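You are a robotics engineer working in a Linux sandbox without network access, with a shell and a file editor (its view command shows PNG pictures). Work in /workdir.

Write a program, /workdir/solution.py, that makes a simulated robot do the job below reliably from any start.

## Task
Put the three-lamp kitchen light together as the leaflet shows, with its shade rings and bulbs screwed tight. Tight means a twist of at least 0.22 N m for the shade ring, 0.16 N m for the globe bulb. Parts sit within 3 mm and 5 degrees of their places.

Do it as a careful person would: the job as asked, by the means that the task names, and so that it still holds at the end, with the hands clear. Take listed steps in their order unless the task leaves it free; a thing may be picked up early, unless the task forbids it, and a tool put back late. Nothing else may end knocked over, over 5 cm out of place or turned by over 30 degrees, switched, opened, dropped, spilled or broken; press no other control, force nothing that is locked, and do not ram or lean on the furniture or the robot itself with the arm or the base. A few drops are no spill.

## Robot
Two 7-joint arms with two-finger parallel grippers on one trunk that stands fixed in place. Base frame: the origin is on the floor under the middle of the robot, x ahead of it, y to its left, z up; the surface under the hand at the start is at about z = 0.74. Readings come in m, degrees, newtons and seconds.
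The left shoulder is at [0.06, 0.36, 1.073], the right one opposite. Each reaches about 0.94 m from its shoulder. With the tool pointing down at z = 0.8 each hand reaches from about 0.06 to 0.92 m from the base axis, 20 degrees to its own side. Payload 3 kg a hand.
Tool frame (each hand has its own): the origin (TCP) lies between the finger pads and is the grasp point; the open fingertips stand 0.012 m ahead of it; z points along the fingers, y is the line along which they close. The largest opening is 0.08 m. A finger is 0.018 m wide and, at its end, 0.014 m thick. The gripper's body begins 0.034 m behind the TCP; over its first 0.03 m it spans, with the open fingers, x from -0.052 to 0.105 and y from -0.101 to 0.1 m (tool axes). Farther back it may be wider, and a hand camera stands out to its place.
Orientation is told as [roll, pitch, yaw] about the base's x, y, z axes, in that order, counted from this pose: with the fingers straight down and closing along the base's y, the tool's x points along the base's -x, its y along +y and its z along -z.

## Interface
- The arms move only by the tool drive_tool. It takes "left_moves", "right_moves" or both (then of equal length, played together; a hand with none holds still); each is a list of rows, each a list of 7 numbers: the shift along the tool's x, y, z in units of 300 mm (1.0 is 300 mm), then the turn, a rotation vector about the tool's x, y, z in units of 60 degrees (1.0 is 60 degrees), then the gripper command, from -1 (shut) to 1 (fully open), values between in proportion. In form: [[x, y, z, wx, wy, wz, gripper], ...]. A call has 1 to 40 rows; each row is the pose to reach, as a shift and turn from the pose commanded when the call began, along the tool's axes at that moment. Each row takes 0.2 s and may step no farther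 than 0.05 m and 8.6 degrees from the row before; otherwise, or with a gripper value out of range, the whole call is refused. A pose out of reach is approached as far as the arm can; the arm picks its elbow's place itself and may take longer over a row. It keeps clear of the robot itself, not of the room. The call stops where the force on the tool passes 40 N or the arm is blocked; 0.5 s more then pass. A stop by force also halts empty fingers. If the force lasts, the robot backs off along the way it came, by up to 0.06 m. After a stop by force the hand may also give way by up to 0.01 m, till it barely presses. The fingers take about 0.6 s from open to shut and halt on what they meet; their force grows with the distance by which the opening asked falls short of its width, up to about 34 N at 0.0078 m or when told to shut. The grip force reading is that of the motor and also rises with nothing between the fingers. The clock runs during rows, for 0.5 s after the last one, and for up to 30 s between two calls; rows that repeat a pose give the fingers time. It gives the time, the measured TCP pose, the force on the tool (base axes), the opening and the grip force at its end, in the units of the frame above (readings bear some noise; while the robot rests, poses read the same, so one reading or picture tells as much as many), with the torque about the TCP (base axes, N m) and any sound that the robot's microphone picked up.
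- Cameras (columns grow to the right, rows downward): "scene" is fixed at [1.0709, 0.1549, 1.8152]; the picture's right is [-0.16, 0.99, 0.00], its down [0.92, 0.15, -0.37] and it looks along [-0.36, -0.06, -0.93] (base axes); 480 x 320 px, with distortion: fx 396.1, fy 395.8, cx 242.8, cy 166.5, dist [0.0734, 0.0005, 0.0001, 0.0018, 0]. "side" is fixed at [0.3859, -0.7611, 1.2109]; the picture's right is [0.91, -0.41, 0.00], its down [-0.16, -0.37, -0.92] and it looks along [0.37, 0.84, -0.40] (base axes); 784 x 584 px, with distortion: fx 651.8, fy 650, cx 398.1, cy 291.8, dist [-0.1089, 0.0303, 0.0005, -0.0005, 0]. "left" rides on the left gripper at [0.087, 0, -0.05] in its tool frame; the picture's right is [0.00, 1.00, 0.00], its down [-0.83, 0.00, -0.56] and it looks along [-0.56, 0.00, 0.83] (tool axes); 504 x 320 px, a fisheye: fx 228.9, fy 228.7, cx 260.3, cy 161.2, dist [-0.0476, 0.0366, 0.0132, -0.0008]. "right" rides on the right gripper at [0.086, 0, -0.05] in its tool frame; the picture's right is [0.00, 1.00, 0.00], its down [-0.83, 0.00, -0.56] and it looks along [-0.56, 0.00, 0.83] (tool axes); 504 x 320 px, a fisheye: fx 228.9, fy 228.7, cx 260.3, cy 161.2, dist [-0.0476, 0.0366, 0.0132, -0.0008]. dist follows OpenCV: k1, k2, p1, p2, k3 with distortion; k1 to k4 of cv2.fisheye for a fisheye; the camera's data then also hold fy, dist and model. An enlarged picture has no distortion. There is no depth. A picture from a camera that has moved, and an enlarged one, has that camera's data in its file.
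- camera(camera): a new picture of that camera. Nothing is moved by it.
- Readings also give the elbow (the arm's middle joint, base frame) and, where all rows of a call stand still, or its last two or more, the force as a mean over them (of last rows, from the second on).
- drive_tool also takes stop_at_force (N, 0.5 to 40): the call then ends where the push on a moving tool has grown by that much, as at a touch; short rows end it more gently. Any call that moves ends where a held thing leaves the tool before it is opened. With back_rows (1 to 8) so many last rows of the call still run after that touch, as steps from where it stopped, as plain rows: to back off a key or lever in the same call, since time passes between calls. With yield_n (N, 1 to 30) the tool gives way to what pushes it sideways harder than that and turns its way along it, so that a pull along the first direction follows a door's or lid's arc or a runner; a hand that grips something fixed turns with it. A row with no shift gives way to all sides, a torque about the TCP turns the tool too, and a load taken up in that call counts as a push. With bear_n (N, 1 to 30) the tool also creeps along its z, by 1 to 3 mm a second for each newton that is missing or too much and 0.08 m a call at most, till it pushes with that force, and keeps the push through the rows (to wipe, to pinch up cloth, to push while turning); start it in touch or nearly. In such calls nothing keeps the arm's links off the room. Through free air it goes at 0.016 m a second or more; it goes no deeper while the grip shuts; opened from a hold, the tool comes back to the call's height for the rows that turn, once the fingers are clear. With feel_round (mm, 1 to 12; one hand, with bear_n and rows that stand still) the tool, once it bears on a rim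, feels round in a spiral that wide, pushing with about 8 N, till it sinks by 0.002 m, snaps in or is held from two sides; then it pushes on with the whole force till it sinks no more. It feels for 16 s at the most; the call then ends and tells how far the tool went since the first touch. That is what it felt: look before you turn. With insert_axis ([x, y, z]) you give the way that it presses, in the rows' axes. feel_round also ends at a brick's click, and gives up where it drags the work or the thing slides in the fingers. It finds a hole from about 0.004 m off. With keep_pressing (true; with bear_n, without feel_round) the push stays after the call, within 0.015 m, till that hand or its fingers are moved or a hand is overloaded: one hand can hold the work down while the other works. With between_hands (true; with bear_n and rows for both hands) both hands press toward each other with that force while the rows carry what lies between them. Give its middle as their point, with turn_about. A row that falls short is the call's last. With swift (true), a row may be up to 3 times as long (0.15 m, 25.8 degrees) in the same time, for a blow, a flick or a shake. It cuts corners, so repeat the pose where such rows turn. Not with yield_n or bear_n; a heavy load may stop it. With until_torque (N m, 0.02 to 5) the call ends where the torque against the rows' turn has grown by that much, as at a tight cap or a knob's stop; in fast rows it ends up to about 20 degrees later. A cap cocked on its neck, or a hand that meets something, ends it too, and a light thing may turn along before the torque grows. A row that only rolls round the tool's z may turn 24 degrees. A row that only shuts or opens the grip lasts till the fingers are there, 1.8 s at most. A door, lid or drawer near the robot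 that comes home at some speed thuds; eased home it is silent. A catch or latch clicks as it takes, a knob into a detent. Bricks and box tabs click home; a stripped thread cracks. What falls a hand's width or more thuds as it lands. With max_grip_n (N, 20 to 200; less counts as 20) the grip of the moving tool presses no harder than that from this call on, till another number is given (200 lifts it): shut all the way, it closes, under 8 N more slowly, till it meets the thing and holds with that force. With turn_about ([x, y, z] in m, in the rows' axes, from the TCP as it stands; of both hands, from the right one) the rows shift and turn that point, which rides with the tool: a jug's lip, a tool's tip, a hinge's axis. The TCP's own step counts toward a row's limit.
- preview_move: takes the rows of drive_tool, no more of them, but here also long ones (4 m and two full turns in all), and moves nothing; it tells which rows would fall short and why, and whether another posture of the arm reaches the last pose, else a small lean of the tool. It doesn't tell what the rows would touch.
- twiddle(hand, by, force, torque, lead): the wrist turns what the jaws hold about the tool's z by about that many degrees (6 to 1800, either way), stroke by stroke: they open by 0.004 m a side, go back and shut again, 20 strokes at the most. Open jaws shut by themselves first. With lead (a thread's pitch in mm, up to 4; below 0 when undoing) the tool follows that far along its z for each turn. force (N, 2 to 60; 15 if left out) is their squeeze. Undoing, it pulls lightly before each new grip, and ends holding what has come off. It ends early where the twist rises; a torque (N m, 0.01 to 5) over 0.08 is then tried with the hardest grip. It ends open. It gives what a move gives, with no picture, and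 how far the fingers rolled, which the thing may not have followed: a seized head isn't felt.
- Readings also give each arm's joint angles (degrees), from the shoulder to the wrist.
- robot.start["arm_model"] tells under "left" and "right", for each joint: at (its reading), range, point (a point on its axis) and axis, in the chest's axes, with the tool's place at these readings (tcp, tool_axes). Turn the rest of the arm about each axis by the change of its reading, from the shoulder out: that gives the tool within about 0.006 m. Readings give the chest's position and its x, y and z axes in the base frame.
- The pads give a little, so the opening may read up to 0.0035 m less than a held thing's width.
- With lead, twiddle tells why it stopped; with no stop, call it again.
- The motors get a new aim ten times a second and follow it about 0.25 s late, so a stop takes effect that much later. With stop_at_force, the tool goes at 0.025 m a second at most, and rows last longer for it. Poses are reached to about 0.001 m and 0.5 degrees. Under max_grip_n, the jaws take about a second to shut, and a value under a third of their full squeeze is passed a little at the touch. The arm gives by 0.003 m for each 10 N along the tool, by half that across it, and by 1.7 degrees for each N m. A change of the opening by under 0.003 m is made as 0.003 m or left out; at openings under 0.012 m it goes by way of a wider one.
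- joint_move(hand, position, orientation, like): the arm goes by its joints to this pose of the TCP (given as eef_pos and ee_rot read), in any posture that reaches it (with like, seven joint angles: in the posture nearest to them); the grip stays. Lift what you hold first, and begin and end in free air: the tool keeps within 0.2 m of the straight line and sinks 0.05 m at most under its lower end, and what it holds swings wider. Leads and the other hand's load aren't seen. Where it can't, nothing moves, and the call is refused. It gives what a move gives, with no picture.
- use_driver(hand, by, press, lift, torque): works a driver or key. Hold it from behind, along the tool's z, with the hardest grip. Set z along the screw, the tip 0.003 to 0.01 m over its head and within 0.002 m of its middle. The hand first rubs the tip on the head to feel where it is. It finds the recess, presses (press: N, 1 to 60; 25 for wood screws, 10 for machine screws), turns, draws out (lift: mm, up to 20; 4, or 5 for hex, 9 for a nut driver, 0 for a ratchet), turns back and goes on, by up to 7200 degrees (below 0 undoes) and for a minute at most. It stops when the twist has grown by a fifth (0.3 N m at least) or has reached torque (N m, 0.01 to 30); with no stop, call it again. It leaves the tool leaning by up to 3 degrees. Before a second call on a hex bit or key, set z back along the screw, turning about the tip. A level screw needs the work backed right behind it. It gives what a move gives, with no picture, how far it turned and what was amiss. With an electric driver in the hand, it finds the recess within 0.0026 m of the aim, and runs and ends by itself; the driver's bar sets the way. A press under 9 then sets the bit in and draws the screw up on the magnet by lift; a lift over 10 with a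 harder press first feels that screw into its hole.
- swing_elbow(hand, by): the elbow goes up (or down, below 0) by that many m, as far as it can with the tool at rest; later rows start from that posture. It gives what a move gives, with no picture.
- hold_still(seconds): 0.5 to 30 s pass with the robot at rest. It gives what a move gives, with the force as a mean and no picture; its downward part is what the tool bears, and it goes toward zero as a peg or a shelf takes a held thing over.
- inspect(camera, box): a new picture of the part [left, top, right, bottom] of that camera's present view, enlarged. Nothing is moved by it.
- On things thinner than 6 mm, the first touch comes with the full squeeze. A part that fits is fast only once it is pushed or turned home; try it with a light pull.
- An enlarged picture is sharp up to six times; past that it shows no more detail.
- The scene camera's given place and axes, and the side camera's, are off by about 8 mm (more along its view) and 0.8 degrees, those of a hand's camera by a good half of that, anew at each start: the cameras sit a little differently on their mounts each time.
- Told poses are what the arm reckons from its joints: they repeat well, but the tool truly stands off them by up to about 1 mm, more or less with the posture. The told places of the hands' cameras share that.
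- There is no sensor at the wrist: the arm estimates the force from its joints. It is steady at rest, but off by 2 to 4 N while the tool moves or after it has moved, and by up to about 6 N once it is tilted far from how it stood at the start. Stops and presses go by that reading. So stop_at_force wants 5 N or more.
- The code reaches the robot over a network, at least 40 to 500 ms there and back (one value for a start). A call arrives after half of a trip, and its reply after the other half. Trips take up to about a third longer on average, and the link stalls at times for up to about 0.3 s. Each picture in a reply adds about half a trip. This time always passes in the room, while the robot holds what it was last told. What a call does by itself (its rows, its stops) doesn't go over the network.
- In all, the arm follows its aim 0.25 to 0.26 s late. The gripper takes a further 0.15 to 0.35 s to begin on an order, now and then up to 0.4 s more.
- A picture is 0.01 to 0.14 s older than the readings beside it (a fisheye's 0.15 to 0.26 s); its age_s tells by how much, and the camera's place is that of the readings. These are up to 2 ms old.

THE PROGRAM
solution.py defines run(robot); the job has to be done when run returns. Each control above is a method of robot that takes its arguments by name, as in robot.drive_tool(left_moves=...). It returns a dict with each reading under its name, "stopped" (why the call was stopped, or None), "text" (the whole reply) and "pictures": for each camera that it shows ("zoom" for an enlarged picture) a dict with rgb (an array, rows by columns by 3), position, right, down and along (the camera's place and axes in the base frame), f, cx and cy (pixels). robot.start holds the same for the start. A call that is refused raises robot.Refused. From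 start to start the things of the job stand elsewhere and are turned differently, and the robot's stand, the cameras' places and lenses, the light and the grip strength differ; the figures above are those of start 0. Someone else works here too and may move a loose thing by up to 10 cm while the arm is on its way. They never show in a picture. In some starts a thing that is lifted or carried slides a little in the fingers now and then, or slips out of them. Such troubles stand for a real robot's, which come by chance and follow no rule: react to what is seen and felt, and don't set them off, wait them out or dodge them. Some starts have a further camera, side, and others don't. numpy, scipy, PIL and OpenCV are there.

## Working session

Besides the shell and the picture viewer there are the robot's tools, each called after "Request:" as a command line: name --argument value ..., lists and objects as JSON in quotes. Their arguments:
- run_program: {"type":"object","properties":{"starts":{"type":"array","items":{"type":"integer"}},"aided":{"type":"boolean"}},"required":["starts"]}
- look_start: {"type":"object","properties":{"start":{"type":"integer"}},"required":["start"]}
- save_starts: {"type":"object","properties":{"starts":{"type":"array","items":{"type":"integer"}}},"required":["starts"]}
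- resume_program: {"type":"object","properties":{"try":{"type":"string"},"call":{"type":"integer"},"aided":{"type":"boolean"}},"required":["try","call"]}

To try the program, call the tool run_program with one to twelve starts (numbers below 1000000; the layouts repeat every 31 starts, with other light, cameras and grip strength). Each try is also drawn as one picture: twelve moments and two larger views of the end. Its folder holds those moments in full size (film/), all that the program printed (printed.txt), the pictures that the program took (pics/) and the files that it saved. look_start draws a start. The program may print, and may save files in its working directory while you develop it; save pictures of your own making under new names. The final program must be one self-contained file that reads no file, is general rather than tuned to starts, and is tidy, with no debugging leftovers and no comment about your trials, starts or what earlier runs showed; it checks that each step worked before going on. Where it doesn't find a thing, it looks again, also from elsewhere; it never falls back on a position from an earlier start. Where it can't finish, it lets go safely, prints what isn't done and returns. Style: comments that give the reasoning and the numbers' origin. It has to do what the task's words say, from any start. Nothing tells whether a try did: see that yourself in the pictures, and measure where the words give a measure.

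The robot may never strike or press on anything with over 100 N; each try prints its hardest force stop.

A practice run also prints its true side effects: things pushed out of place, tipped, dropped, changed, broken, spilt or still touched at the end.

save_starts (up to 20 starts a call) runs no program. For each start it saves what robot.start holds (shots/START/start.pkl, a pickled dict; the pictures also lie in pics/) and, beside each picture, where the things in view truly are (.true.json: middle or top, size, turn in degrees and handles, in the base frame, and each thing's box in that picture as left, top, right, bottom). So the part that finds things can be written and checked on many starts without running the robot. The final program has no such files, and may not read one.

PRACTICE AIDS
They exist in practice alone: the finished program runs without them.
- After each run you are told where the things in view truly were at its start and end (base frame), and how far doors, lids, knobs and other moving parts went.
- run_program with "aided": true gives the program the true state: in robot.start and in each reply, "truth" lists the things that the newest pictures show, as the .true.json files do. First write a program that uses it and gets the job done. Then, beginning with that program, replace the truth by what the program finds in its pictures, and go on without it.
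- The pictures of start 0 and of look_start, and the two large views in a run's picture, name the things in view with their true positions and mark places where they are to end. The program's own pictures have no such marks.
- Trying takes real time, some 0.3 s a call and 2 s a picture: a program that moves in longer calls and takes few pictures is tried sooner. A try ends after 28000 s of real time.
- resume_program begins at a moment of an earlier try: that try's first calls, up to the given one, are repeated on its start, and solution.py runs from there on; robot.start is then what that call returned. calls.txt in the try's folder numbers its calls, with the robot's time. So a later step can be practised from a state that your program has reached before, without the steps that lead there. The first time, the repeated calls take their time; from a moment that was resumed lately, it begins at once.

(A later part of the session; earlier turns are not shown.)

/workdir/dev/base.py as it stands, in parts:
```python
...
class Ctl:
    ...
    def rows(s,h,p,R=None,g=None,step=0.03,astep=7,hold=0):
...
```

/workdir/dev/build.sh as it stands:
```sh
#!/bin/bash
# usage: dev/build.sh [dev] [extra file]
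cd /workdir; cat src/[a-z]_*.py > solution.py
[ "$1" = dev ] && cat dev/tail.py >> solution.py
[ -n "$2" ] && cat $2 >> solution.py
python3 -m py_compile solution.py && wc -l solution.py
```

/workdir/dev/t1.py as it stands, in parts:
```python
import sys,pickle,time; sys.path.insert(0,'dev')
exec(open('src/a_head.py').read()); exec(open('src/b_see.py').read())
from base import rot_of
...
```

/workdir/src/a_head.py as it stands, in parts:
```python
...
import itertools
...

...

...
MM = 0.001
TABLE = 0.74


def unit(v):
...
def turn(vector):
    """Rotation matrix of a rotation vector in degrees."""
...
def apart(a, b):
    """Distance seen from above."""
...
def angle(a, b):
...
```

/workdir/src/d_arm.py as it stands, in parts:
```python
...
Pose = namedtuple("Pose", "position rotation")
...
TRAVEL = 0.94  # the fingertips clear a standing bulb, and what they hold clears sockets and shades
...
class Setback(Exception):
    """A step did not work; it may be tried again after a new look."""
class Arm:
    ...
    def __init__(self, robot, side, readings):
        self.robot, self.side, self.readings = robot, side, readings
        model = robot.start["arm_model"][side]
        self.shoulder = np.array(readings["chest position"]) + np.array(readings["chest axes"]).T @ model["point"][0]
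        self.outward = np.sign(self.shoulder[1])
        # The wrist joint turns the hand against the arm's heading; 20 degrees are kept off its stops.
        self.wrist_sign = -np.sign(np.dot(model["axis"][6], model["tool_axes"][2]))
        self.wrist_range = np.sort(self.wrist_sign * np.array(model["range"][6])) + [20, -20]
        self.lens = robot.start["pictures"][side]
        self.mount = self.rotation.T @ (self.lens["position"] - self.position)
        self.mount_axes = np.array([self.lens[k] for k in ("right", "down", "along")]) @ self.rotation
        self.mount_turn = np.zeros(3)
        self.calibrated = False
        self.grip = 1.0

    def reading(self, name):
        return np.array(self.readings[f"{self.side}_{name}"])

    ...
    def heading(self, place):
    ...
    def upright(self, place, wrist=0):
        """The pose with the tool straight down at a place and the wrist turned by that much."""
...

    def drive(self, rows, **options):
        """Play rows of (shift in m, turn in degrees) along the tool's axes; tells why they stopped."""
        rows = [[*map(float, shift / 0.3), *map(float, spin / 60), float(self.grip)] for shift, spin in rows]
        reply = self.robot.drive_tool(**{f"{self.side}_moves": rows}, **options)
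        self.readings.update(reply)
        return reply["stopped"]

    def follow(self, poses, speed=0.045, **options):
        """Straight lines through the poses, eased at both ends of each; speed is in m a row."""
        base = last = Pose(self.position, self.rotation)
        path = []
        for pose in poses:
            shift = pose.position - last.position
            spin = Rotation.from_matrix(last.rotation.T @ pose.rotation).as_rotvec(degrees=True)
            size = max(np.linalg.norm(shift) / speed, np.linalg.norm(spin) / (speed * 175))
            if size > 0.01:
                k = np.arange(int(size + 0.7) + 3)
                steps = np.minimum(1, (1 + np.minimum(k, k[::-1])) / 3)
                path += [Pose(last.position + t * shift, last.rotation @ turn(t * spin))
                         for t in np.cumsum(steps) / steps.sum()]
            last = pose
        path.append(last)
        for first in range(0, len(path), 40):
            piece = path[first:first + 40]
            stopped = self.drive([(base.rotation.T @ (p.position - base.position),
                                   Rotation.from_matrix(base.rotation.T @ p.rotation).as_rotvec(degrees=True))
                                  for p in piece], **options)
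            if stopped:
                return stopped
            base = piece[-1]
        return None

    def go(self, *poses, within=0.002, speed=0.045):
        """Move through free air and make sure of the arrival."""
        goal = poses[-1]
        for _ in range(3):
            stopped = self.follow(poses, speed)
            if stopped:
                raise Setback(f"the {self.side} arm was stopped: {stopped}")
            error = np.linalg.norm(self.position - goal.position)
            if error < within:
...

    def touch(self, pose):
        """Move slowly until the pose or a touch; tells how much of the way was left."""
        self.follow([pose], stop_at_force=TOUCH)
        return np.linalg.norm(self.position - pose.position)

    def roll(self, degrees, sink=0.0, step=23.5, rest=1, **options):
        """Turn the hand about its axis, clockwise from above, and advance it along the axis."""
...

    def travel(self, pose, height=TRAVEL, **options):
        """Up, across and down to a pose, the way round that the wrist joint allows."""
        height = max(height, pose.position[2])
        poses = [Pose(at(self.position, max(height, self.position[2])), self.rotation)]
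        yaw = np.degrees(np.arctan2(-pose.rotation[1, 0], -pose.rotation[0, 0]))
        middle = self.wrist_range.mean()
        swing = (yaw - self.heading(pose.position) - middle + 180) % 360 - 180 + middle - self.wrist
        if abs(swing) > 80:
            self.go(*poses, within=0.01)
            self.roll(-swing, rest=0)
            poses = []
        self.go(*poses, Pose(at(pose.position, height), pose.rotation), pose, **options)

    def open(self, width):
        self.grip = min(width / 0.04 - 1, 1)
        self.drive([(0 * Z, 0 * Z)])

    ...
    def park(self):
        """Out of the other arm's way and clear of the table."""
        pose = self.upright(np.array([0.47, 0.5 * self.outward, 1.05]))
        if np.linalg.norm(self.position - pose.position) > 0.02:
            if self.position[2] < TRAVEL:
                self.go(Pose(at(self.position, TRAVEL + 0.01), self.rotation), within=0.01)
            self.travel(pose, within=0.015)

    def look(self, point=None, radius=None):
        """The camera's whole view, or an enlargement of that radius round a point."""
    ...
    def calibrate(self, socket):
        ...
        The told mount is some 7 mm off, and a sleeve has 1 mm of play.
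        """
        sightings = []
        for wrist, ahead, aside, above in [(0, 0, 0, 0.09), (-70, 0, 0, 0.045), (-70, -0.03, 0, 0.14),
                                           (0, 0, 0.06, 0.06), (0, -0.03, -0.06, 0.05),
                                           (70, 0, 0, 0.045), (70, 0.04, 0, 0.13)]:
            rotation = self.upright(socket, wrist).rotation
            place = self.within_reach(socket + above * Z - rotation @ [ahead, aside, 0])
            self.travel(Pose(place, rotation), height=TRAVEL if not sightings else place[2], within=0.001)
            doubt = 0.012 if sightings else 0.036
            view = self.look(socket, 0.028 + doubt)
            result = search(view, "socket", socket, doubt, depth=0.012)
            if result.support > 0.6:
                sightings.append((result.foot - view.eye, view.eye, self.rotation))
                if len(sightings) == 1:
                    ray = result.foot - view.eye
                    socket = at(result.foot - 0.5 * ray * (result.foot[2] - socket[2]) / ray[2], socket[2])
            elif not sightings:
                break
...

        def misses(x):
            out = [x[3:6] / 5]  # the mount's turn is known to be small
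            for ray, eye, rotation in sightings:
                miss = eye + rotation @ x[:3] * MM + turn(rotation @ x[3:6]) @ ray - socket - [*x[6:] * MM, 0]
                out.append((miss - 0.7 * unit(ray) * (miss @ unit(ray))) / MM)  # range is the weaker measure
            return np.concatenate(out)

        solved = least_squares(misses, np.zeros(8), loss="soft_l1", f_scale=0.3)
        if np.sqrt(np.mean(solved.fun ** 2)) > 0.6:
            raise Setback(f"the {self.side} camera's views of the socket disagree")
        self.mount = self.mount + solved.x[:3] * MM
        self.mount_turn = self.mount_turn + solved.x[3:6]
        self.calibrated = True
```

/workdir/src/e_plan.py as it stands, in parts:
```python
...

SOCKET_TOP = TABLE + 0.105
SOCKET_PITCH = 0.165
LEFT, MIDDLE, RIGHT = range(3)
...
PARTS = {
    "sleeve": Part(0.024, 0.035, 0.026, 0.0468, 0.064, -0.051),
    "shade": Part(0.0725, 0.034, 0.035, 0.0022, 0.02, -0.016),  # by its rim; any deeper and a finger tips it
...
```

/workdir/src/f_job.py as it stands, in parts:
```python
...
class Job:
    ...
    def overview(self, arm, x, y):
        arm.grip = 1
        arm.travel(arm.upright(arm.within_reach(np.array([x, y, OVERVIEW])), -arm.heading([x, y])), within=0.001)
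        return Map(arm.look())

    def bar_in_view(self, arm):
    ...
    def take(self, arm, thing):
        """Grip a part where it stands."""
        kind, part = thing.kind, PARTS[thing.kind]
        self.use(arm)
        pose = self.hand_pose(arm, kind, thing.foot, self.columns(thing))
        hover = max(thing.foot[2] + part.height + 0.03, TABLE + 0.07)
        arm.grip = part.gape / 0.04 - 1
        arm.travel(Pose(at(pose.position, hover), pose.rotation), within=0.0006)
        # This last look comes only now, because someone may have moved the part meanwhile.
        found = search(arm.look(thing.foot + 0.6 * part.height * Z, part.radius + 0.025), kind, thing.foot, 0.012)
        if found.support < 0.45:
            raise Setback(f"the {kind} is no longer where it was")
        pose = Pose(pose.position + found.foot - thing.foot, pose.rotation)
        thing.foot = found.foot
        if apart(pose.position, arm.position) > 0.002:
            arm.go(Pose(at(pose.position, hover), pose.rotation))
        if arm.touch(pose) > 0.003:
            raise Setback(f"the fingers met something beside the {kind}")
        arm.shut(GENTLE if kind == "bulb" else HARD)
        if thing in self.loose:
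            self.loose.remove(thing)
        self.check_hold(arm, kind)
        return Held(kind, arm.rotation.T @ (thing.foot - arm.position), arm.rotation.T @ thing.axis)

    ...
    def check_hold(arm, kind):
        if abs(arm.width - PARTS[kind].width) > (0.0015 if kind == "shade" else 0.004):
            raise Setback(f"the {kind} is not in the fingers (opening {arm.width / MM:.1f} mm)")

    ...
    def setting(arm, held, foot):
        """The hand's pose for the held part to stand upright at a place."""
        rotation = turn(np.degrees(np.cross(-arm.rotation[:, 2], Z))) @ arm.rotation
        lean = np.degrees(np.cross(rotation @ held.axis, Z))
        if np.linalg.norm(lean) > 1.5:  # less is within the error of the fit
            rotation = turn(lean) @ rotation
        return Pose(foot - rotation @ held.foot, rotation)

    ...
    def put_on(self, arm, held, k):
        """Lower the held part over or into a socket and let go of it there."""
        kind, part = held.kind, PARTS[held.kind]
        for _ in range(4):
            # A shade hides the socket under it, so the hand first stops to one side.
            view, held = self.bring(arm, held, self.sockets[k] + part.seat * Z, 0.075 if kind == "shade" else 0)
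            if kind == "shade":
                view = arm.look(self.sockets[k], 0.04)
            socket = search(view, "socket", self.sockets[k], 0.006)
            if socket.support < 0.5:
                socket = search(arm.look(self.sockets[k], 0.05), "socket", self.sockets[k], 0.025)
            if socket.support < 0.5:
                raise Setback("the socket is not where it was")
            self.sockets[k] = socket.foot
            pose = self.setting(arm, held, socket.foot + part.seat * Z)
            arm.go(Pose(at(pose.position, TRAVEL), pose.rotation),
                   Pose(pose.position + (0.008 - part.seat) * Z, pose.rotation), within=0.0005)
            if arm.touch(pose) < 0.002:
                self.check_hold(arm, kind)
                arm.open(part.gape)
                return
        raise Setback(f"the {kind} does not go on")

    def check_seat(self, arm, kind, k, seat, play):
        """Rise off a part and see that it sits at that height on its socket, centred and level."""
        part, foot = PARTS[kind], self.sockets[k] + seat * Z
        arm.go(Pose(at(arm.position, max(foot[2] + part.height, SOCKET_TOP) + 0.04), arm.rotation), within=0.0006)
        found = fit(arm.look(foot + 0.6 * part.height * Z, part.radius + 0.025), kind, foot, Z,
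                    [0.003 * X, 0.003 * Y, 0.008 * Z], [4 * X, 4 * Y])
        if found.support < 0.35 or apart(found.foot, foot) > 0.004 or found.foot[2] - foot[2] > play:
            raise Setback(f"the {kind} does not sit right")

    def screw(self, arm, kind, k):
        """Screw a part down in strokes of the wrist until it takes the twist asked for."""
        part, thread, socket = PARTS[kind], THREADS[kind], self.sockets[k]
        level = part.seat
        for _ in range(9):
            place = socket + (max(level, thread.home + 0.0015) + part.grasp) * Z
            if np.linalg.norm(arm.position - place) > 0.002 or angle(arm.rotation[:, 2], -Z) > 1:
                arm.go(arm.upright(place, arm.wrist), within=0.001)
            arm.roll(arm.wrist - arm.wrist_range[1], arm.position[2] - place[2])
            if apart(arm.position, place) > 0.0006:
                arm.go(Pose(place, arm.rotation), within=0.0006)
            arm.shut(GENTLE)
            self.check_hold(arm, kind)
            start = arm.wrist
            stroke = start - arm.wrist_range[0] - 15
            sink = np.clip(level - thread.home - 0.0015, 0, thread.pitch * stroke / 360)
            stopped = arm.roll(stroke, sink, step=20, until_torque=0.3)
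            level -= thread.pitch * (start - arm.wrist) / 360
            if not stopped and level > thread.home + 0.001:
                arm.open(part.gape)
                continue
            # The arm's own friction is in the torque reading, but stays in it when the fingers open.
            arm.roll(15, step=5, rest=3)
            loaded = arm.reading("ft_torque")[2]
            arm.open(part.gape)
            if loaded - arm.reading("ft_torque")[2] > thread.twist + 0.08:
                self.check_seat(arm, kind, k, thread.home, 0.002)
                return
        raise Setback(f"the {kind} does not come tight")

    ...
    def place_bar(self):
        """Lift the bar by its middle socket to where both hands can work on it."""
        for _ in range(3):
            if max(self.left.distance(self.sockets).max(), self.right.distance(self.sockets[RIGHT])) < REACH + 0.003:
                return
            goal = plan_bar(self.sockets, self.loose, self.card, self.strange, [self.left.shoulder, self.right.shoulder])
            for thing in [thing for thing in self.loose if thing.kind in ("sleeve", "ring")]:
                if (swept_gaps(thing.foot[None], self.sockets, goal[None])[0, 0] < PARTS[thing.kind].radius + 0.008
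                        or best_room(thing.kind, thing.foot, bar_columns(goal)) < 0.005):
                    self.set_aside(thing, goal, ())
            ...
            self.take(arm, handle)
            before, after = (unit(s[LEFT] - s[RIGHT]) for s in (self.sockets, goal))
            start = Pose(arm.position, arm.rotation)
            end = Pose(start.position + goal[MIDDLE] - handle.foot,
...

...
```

```bash
cd /workdir && cut -c1-170 runs/012_start1/log.txt && head -32 runs/012_start8/log.txt | grep -v '  c[0-9]' | cut -c1-170
```

```text
   0.0 > locate_bar
   0.0   c1 r n10  [469.8 -500.1 1049.7] [-0.1 0.2 -18.8] j7 2.8 F [0.9 -0.3 3.7] Tz -0.08 w 80.0 0.0  
   2.7   c2 l n10  [679.4 119.9 1060.3] [0.1 0.0 0.1] j7 23.0 F [1.5 -0.6 0.7] Tz 0.02 w 80.0 0.1  
   5.5 > calibrate [784 286 845]
   5.5   c4 l n12  [784.2 285.6 934.2] [0.0 0.2 -5.9] j7 1.2 F [0.9 0.4 2.5] Tz 0.02 w 80.0 0.1  
   9.6  search socket v5 calibrate sup 0.89 d [6.6 1.6 6.1] ax [0.0 0.0] dT[2.0 -1.0 6.1]
   9.6   c6 l n13  [792.3 287.8 890.0] [0.2 -0.2 -75.9] j7 -63.9 F [1.6 0.4 0.7] Tz -0.06 w 80.0 0.0  
  13.8  search socket v7 calibrate sup 0.96 d [-4.7 0.7 6.1] ax [0.0 0.0] dT[-0.6 -0.5 6.1]
  13.8   c8 l n10  [784.9 315.6 984.9] [0.2 -0.2 -75.8] j7 -67.0 F [3.6 -1.7 0.1] Tz 0.0 w 80.0 0.1  
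  17.1  search socket v9 calibrate sup 0.86 d [-4.6 1.0 5.5] ax [0.0 0.0] dT[-0.5 -0.2 5.5]
  17.1   c10 l n13  [786.4 227.5 905.1] [-0.1 0.3 -5.5] j7 6.4 F [1.9 1.4 0.1] Tz 0.01 w 80.0 0.1  
  21.1  search socket v11 calibrate sup 0.96 d [-2.1 0.5 6.8] ax [0.0 0.0] dT[2.0 -0.7 6.8]
  21.1   c12 l n7  [768.5 350.3 895.9] [0.1 -0.1 -5.7] j7 -3.6 F [1.5 0.8 1.1] Tz -0.04 w 80.0 0.1  
  23.8   c13 l n4  [769.0 349.3 894.6] [0.2 -0.1 -5.7] j7 -3.5 F [0.1 -0.1 1.9] Tz -0.04 w 80.0 0.1  
  25.4  search socket v14 calibrate sup 0.98 d [-2.1 -0.0 6.0] ax [0.0 0.0] dT[2.0 -1.2 6.0]
  25.4   c15 l n13  [791.9 287.4 890.7] [0.2 0.3 64.5] j7 66.2 F [0.4 0.7 0.9] Tz -0.09 w 80.0 0.0  
  29.3  search socket v16 calibrate sup 0.93 d [-1.0 2.9 6.3] ax [0.0 0.0] dT[3.0 1.7 6.3]
  29.3   c17 l n10  [809.6 322.9 974.6] [-0.1 -0.2 64.4] j7 64.0 F [1.6 -0.5 2.1] Tz -0.11 w 80.0 0.1  
  32.6  search socket v18 calibrate sup 0.94 d [-1.6 2.5 6.7] ax [0.0 0.0] dT[2.5 1.3 6.7]
  32.6    mount [87.2 2.5 -43.7] [0.15 -0.32 -0.21]
  32.6   c19 l n17  [679.7 119.9 1060.2] [0.0 0.0 -0.2] j7 21.8 F [1.8 1.2 0.0] Tz 0.02 w 80.0 0.1  
  37.4  search socket v21 locate_bar sup 0.92 d [6.1 2.4 0.0] ax [0.0 0.0] dT[1.0 1.7 0.0]
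  37.4  search socket v22 locate_bar sup 0.91 d [8.5 2.7 0.0] ax [0.0 0.0] dT[0.6 1.3 0.0]
  37.4  search socket v23 locate_bar sup 0.79 d [10.9 3.3 0.0] ax [0.0 0.0] dT[0.2 1.2 0.0]
  37.4    sockets [789.3 290.1 831.6 130.3 873.9 -29.2]
  37.4 > survey
  37.4   c24 l n4  [679.8 120.1 1060.3] [0.0 0.0 -0.1] j7 21.8 F [1.5 1.4 0.2] Tz 0.03 w 80.0 0.0  
  41.4   c26 l n10  [679.3 400.4 1059.8] [-0.1 0.0 -0.1] j7 -4.8 F [0.7 -0.1 1.3] Tz -0.04 w 80.0 0.0  
  44.7   c28 l n17  [622.0 -159.9 1058.4] [0.2 0.0 0.1] j7 45.3 F [0.3 0.8 0.4] Tz 0.09 w 80.0 0.0  
  49.5   c29 l n4  [621.5 -160.5 1060.6] [0.1 0.0 0.1] j7 45.3 F [1.0 0.9 -1.3] Tz -0.01 w 80.0 0.0  
  51.1   c30 l n4  [619.8 -160.3 1060.6] [0.1 0.0 0.1] j7 45.5 F [1.0 0.7 1.2] Tz -0.01 w 80.0 0.0  
  52.7    shade [652 520 740] [0.00 0.00 1.00]
  52.7    shade [840 -280 740] [0.00 0.00 1.00]
  52.7    shade [934 474 740] [0.00 0.00 1.00]
  52.7    sleeve [676 244 740] [0.00 0.00 1.00]
  52.7    sleeve [610 350 740] [0.00 0.00 1.00]
  52.7    sleeve [602 206 740] [0.00 0.00 1.00]
  52.7    ring [684 146 740] [0.00 0.00 1.00]
  52.7    ring [620 -60 740] [0.00 0.00 1.00]
  52.7    ring [610 40 740] [0.00 0.00 1.00]
  52.7    bulb [676 -204 744] [0.00 0.00 1.00]
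  52.7    bulb [646 -262 744] [0.00 0.00 1.00]
  52.7    bulb [616 -320 744] [0.00 0.00 1.00]
  52.7    front 0.548
  52.7 > place_bar
  52.7 > take left socket[832 130 845]
  52.7   c32 l n18  [831.1 129.5 872.7] [-0.2 -4.6 -16.8] j7 2.3 F [2.2 -0.1 1.4] Tz 0.07 w 60.1 0.1  
  58.4   c33 l n4  [831.7 130.1 874.9] [-0.2 -4.6 -16.3] j7 2.7 F [1.3 0.0 -0.5] Tz -0.07 w 60.1 0.0  
  60.0  search socket v34 take sup 0.90 d [0.2 -0.4 0.0] ax [0.0 0.0] dT[0.7 0.9 0.0]
  60.0   c35 l n5 {'stop_at_force': 7} [831.3 130.4 819.9] [0.0 -4.3 -16.6] j7 2.4 F [0.8 -0.1 1.1] Tz 0.03 w 60.1 0.1  
  63.7   c36 l n1 {'max_grip_n': 200} [831.3 130.2 819.8] [0.0 -4.3 -16.6] j7 2.4 F [0.7 -0.1 1.1] Tz -0.06 w 39.1 30.0  
  65.9   c37 l n21  [781.5 158.6 819.9] [0.0 -4.1 -40.6] j7 -20.5 F [1.4 0.4 -11.9] Tz -0.03 w 39.1 29.7  
  70.9   c38 l n1  [781.6 158.2 820.4] [0.2 -4.4 -40.7] j7 -20.5 F [1.9 -0.2 1.6] Tz 0.02 w 60.1 0.0  
  72.3 > locate_bar
  72.3   c39 l n18  [679.7 120.8 1059.5] [-0.1 0.0 0.0] j7 23.4 F [2.4 0.1 0.1] Tz -0.01 w 80.0 0.0  
  76.7  search socket v41 locate_bar sup 0.89 d [3.4 1.2 0.0] ax [0.0 0.0] dT[1.4 1.4 0.0]
  76.7  search socket v42 locate_bar sup 0.95 d [5.7 0.3 0.0] ax [0.0 0.0] dT[0.9 1.0 0.0]
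  76.7  search socket v43 locate_bar sup 0.93 d [7.8 -0.4 0.0] ax [0.0 0.0] dT[0.1 0.7 0.0]
  76.7    sockets [809.2 322.4 782.9 159.0 756.3 -4.2]
  76.7 > install sleeve 2
  76.7 > take left sleeve[602 206 740]
  76.7   c44 l n14  [601.5 205.7 810.7] [-0.1 0.2 -15.8] j7 4.7 F [1.6 -0.3 -1.1] Tz 0.13 w 64.0 0.1  
  82.8   c45 l n4  [602.4 206.3 809.6] [0.2 -0.1 -15.8] j7 5.2 F [1.6 -0.4 1.8] Tz 0.04 w 64.0 0.1  
  84.4   c46 l n4  [601.4 205.6 810.7] [-0.2 0.2 -15.7] j7 4.7 F [1.7 1.3 0.6] Tz -0.04 w 64.0 0.1  
  86.0  search sleeve v47 take sup 0.97 d [0.4 -2.0 0.0] ax [0.0 0.0] dT[0.4 1.0 0.5] tilt 0
  86.0   c48 l n5 {'stop_at_force': 7} [603.1 204.5 765.7] [0.1 0.0 -16.0] j7 5.7 F [2.7 0.2 1.4] Tz 0.09 w 64.0 0.1  
  89.3   c49 l n1 {'max_grip_n': 200} [603.0 204.5 765.7] [0.1 0.0 -16.0] j7 5.7 F [3.1 -0.1 1.5] Tz 0.07 w 47.9 29.4  
  91.3 > put_on left sleeve[0 -1 26] 2
  91.3   c50 l n17  [755.5 -5.3 940.1] [0.1 -0.2 -27.6] j7 3.6 F [1.8 1.7 -2.1] Tz -0.05 w 47.9 30.0  
  95.5   c51 l n4  [755.8 -3.6 940.3] [0.1 -0.2 -27.6] j7 3.5 F [0.1 -0.3 0.0] Tz 0.0 w 47.9 29.8  
  97.2   c52 l n4  [756.4 -4.3 939.8] [-0.4 0.0 -27.6] j7 3.3 F [0.9 -1.0 -0.3] Tz 0.02 w 47.9 29.6  
  98.8  fit sleeve v53 bring sup 0.92 d [0.3 1.0 0.5] ax [-0.0 0.0] dT[-0.1 1.2 0.1] tilt 0
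  98.8  search socket v53 put_on sup 0.80 d [-0.0 -0.0 0.0] ax [0.0 0.0] dT[0.1 0.7 0.0]
  98.8   c54 l n9  [756.6 -4.7 878.3] [0.3 0.2 -27.6] j7 3.8 F [1.2 -0.2 0.0] Tz 0.2 w 47.9 29.8  
 101.9   c55 l n6 {'stop_at_force': 7} [756.9 -4.6 819.3] [0.1 -0.2 -27.6] j7 3.8 F [1.9 1.8 1.5] Tz 0.09 w 47.9 30.2  
 105.3   c56 l n1  [756.8 -4.6 819.2] [0.1 -0.2 -27.6] j7 3.8 F [2.0 1.4 1.5] Tz 0.09 w 63.8 0.1  
 106.9   c57 l n6  [756.8 -5.0 884.7] [0.1 -0.2 -27.6] j7 3.7 F [0.9 1.1 0.6] Tz -0.11 w 63.8 0.2  
 108.9  fit sleeve v58 check_seat sup 0.66 d [-0.0 0.5 0.1] ax [-0.2 -0.1] dT[0.2 1.2 -0.4] tilt 0
 108.9   c59 l n6  [757.1 -4.7 950.6] [0.1 -0.2 -27.6] j7 3.3 F [2.0 0.6 -0.7] Tz -0.09 w 63.8 0.0  
 111.4   c60 l n22  [757.2 -4.4 1038.3] [0.1 -0.1 -27.6] j7 1.7 F [0.0 -0.3 1.5] Tz -0.06 w 63.8 0.0  left hand out of reach, approached as far as the arm can: row 5 (row
 113.2   c61 l n17  [470.8 501.1 1050.4] [0.1 0.1 18.5] j7 1.7 F [0.9 0.0 1.7] Tz 0.01 w 63.8 0.1  
 117.5 PRINT {'sleeve': [2], 'shade': [], 'ring': [], 'bulb': []}
   0.0 > locate_bar
   6.0 > calibrate [816 281 845]
   9.6  search socket v5 calibrate sup 0.93 d [15.5 0.1 -2.8] ax [0.0 0.0] dT[6.6 8.1 -2.8]
  13.3  search socket v7 calibrate sup 0.94 d [3.8 -10.0 -2.6] ax [0.0 0.0] dT[9.4 -1.8 -2.6]
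  16.0  search socket v9 calibrate sup 0.92 d [4.0 -9.9 -2.9] ax [0.0 0.0] dT[9.6 -1.7 -2.9]
  19.4  search socket v11 calibrate sup 0.90 d [0.6 -0.1 -2.6] ax [0.0 0.0] dT[6.2 8.2 -2.6]
  21.5  search socket v13 calibrate sup 0.91 d [1.0 -0.1 -2.4] ax [0.0 0.0] dT[6.7 8.1 -2.4]
  27.5  search socket v17 calibrate sup 0.92 d [-9.3 0.7 -3.0] ax [0.0 0.0] dT[-3.7 9.0 -3.0]
  30.1  search socket v19 calibrate sup 0.72 d [-10.4 -3.9 11.5] ax [0.0 0.0] dT[-4.8 4.3 11.5]
  30.1 PRINT Setback: the left camera's views of the socket disagree
  30.1 > locate_bar
  30.1 > calibrate [816 281 845]
  34.1  search socket v21 calibrate sup 0.90 d [15.8 0.2 -3.1] ax [0.0 0.0] dT[6.9 8.2 -3.1]
  37.7  search socket v23 calibrate sup 0.95 d [3.7 -9.9 -2.4] ax [0.0 0.0] dT[9.5 -1.6 -2.4]
  40.4  search socket v25 calibrate sup 0.92 d [3.9 -9.8 -2.9] ax [0.0 0.0] dT[9.7 -1.5 -2.9]
  43.7  search socket v27 calibrate sup 0.94 d [0.3 -0.1 -2.6] ax [0.0 0.0] dT[6.1 8.2 -2.6]
```

```bash
cd /workdir && python3 - <<'EOF'
import re
s=open('src/d_arm.py').read()
s=s.replace('''        self.grip = 1.0

''','''        self.grip = 1.0
        self.aim = Pose(self.position, self.rotation)  # the commanded pose, from which rows count

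''',1)
a=s.index('    def drive('); b=s.index('    def touch(')
s=s[:a]+'''    def drive(self, rows, **options):
        """Play rows of (shift in m, turn in degrees) along the tool's axes; tells why they stopped."""
        moves = [[*map(float, shift / 0.3), *map(float, spin / 60), float(self.grip)] for shift, spin in rows]
        reply = self.robot.drive_tool(**{f"{self.side}_moves": moves}, **options)
        self.readings.update(reply)
        # The arm stops up to 1 mm from its aim, anew each time, so readings only pull the reckoning part way.
        shift, spin = rows[-1]
        position, rotation = self.aim.position + self.aim.rotation @ shift, self.aim.rotation @ turn(spin)
        slip, twist = self.position - position, spin_between(rotation, self.rotation)
        gain = 1 if reply["stopped"] or np.linalg.norm(slip) > 0.003 or np.linalg.norm(twist) > 2 else 0.35
        self.aim = Pose(position + gain * slip, rotation @ turn(gain * twist))
        return reply["stopped"]

    def follow(self, poses, speed=0.045, **options):
        """Straight lines through the poses, eased at both ends of each; speed is in m a row."""
        last, path = self.aim, []
        for pose in poses:
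            shift, spin = pose.position - last.position, spin_between(last.rotation, pose.rotation)
            size = max(np.linalg.norm(shift) / speed, np.linalg.norm(spin) / (speed * 175))
            if size > 0.05:
                k = np.arange(int(size + 0.7) + 3)
                steps = np.minimum(1, (1 + np.minimum(k, k[::-1])) / 3)
                path += [Pose(last.position + t * shift, last.rotation @ turn(t * spin))
                         for t in np.cumsum(steps) / steps.sum()]
                last = pose
        path.append(poses[-1])
        for first in range(0, len(path), 40):
            base = self.aim
            stopped = self.drive([(base.rotation.T @ (p.position - base.position), spin_between(base.rotation, p.rotation))
                                  for p in path[first:first + 40]], **options)
            if stopped:
                return stopped
        return None

    def go(self, *poses, within=0.003):
        """Move through free air and make sure of the arrival."""
        goal = poses[-1]
        for _ in range(3):
            error = np.linalg.norm(self.position - goal.position)
            if len(poses) == 1 and error < within and np.linalg.norm(spin_between(self.rotation, goal.rotation)) < 1:
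                return
            stopped = self.follow(poses)
            if stopped:
                raise Setback(f"the {self.side} arm was stopped: {stopped}")
            poses = [goal]
        if np.linalg.norm(self.position - goal.position) > max(within, 0.004):
            raise Setback(f"the {self.side} arm does not get to its aim")

'''+s[b:]
a=s.index('    def travel('); b=s.index('    def open(')
s=s[:a]+'''    def travel(self, pose, height=TRAVEL, **options):
        """Up, across and down to a pose, the way round that the wrist joint allows."""
        yaw = np.degrees(np.arctan2(-pose.rotation[1, 0], -pose.rotation[0, 0]))
        middle = self.wrist_range.mean()
        swing = (yaw - self.heading(pose.position) - middle + 180) % 360 - 180 + middle - self.wrist
        poses = []
        if apart(pose.position, self.position) > 0.003 or abs(swing) > 5:
            poses.append(Pose(at(self.aim.position, max(height, self.aim.position[2])), self.aim.rotation))
            if abs(swing) > 80:
                self.go(poses.pop())
                self.roll(-swing, rest=0)
            poses.append(Pose(at(pose.position, max(height, pose.position[2])), pose.rotation))
        self.go(*poses, pose, **options)

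'''+s[b:]
s=s.replace('''        pose = self.upright(np.array([0.47, 0.5 * self.outward, 1.05]))
        if np.linalg.norm(self.position - pose.position) > 0.02:
            if self.position[2] < TRAVEL:
                self.go(Pose(at(self.position, TRAVEL + 0.01), self.rotation), within=0.01)
            self.travel(pose, within=0.015)
''','''        self.travel(self.upright(np.array([0.47, 0.5 * self.outward, 1.05])), within=0.015)
''')
s=s.replace('''height=TRAVEL if not sightings else place[2], within=0.001)
            doubt = 0.012 if sightings else 0.036''','''height=SOCKET_TOP + 0.04 if sightings else TRAVEL)
            doubt = 0.024 if sightings else 0.036''')
s=s.replace('view = self.look(socket, 0.028 + doubt)','view = self.look(socket, 0.022 + doubt)')
s=s.replace('''loss="soft_l1", f_scale=0.3)
        if np.sqrt(np.mean(solved.fun ** 2)) > 0.6:''','''loss="soft_l1", f_scale=0.3)
        solved = least_squares(misses, solved.x, loss="cauchy", f_scale=0.5)
        if np.sum(np.linalg.norm(solved.fun.reshape(-1, 3)[1:], axis=1) < 0.9) < 5:''')
open('src/d_arm.py','w').write(s)
s=open('src/a_head.py').read()
s=s.replace('''def at(''','''def spin_between(a, b):
    """The rotation vector, in degrees and in the axes of a, that turns a into b."""
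    return Rotation.from_matrix(a.T @ b).as_rotvec(degrees=True)


def at(''').replace('TABLE = 0.74\n','TABLE = 0.74\nSOCKET_TOP = TABLE + 0.105\n')
open('src/a_head.py','w').write(s)
s=open('src/e_plan.py').read().replace('SOCKET_TOP = TABLE + 0.105\n','').replace('0.026, 0.0468','0.026, 0.047')
open('src/e_plan.py','w').write(s)
s=open('src/f_job.py').read()
s=s.replace(', within=0.001)\n        return Map',')\n        return Map').replace(', within=0.0006)\n        # This',')\n        # This')
s=s.replace('pose.rotation), within=0.0006)\n        self.check_hold','pose.rotation))\n        self.check_hold').replace('within=0.0005','within=0.0012')
s=s.replace('+ 0.04), arm.rotation), within=0.0006)','+ 0.04), arm.rotation))')
s=s.replace('''(0.0015 if kind == "shade" else 0.004)''','0.004')
s=s.replace('''            if np.linalg.norm(arm.position - place) > 0.002 or angle(arm.rotation[:, 2], -Z) > 1:
                arm.go(arm.upright(place, arm.wrist), within=0.001)
            arm.roll(arm.wrist - arm.wrist_range[1], arm.position[2] - place[2])
            if apart(arm.position, place) > 0.0006:
                arm.go(Pose(place, arm.rotation), within=0.0006)
''','''            arm.go(Pose(place, arm.levelled()), within=0.004)
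            arm.roll(arm.wrist - arm.wrist_range[1], arm.aim.position[2] - place[2])
            arm.go(Pose(place, arm.levelled()), within=0.001)
''')
s=s.replace('''        rotation = turn(np.degrees(np.cross(-arm.rotation[:, 2], Z))) @ arm.rotation
''','''        rotation = arm.levelled()
''')
s=s.replace("start = Pose(arm.position, arm.rotation)","start = arm.aim")
open('src/f_job.py','w').write(s)
s=open('src/d_arm.py').read()
s=s.replace('''    def drive(''','''    def levelled(self):
        """The tool's axes with any lean taken out."""
        return turn(np.degrees(np.cross(-self.aim.rotation[:, 2], Z))) @ self.aim.rotation

    def drive(''')
open('src/d_arm.py','w').write(s)
EOF
grep -n "within=" src/*.py; dev/build.sh dev
```

```text
src/d_arm.py:106:    def go(self, *poses, within=0.003):
src/d_arm.py:155:        self.travel(self.upright(np.array([0.47, 0.5 * self.outward, 1.05])), within=0.015)
src/f_job.py:183:                   Pose(pose.position + (0.008 - part.seat) * Z, pose.rotation), within=0.0012)
src/f_job.py:205:            arm.go(Pose(place, arm.levelled()), within=0.004)
src/f_job.py:207:            arm.go(Pose(place, arm.levelled()), within=0.001)
1039 solution.py
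```

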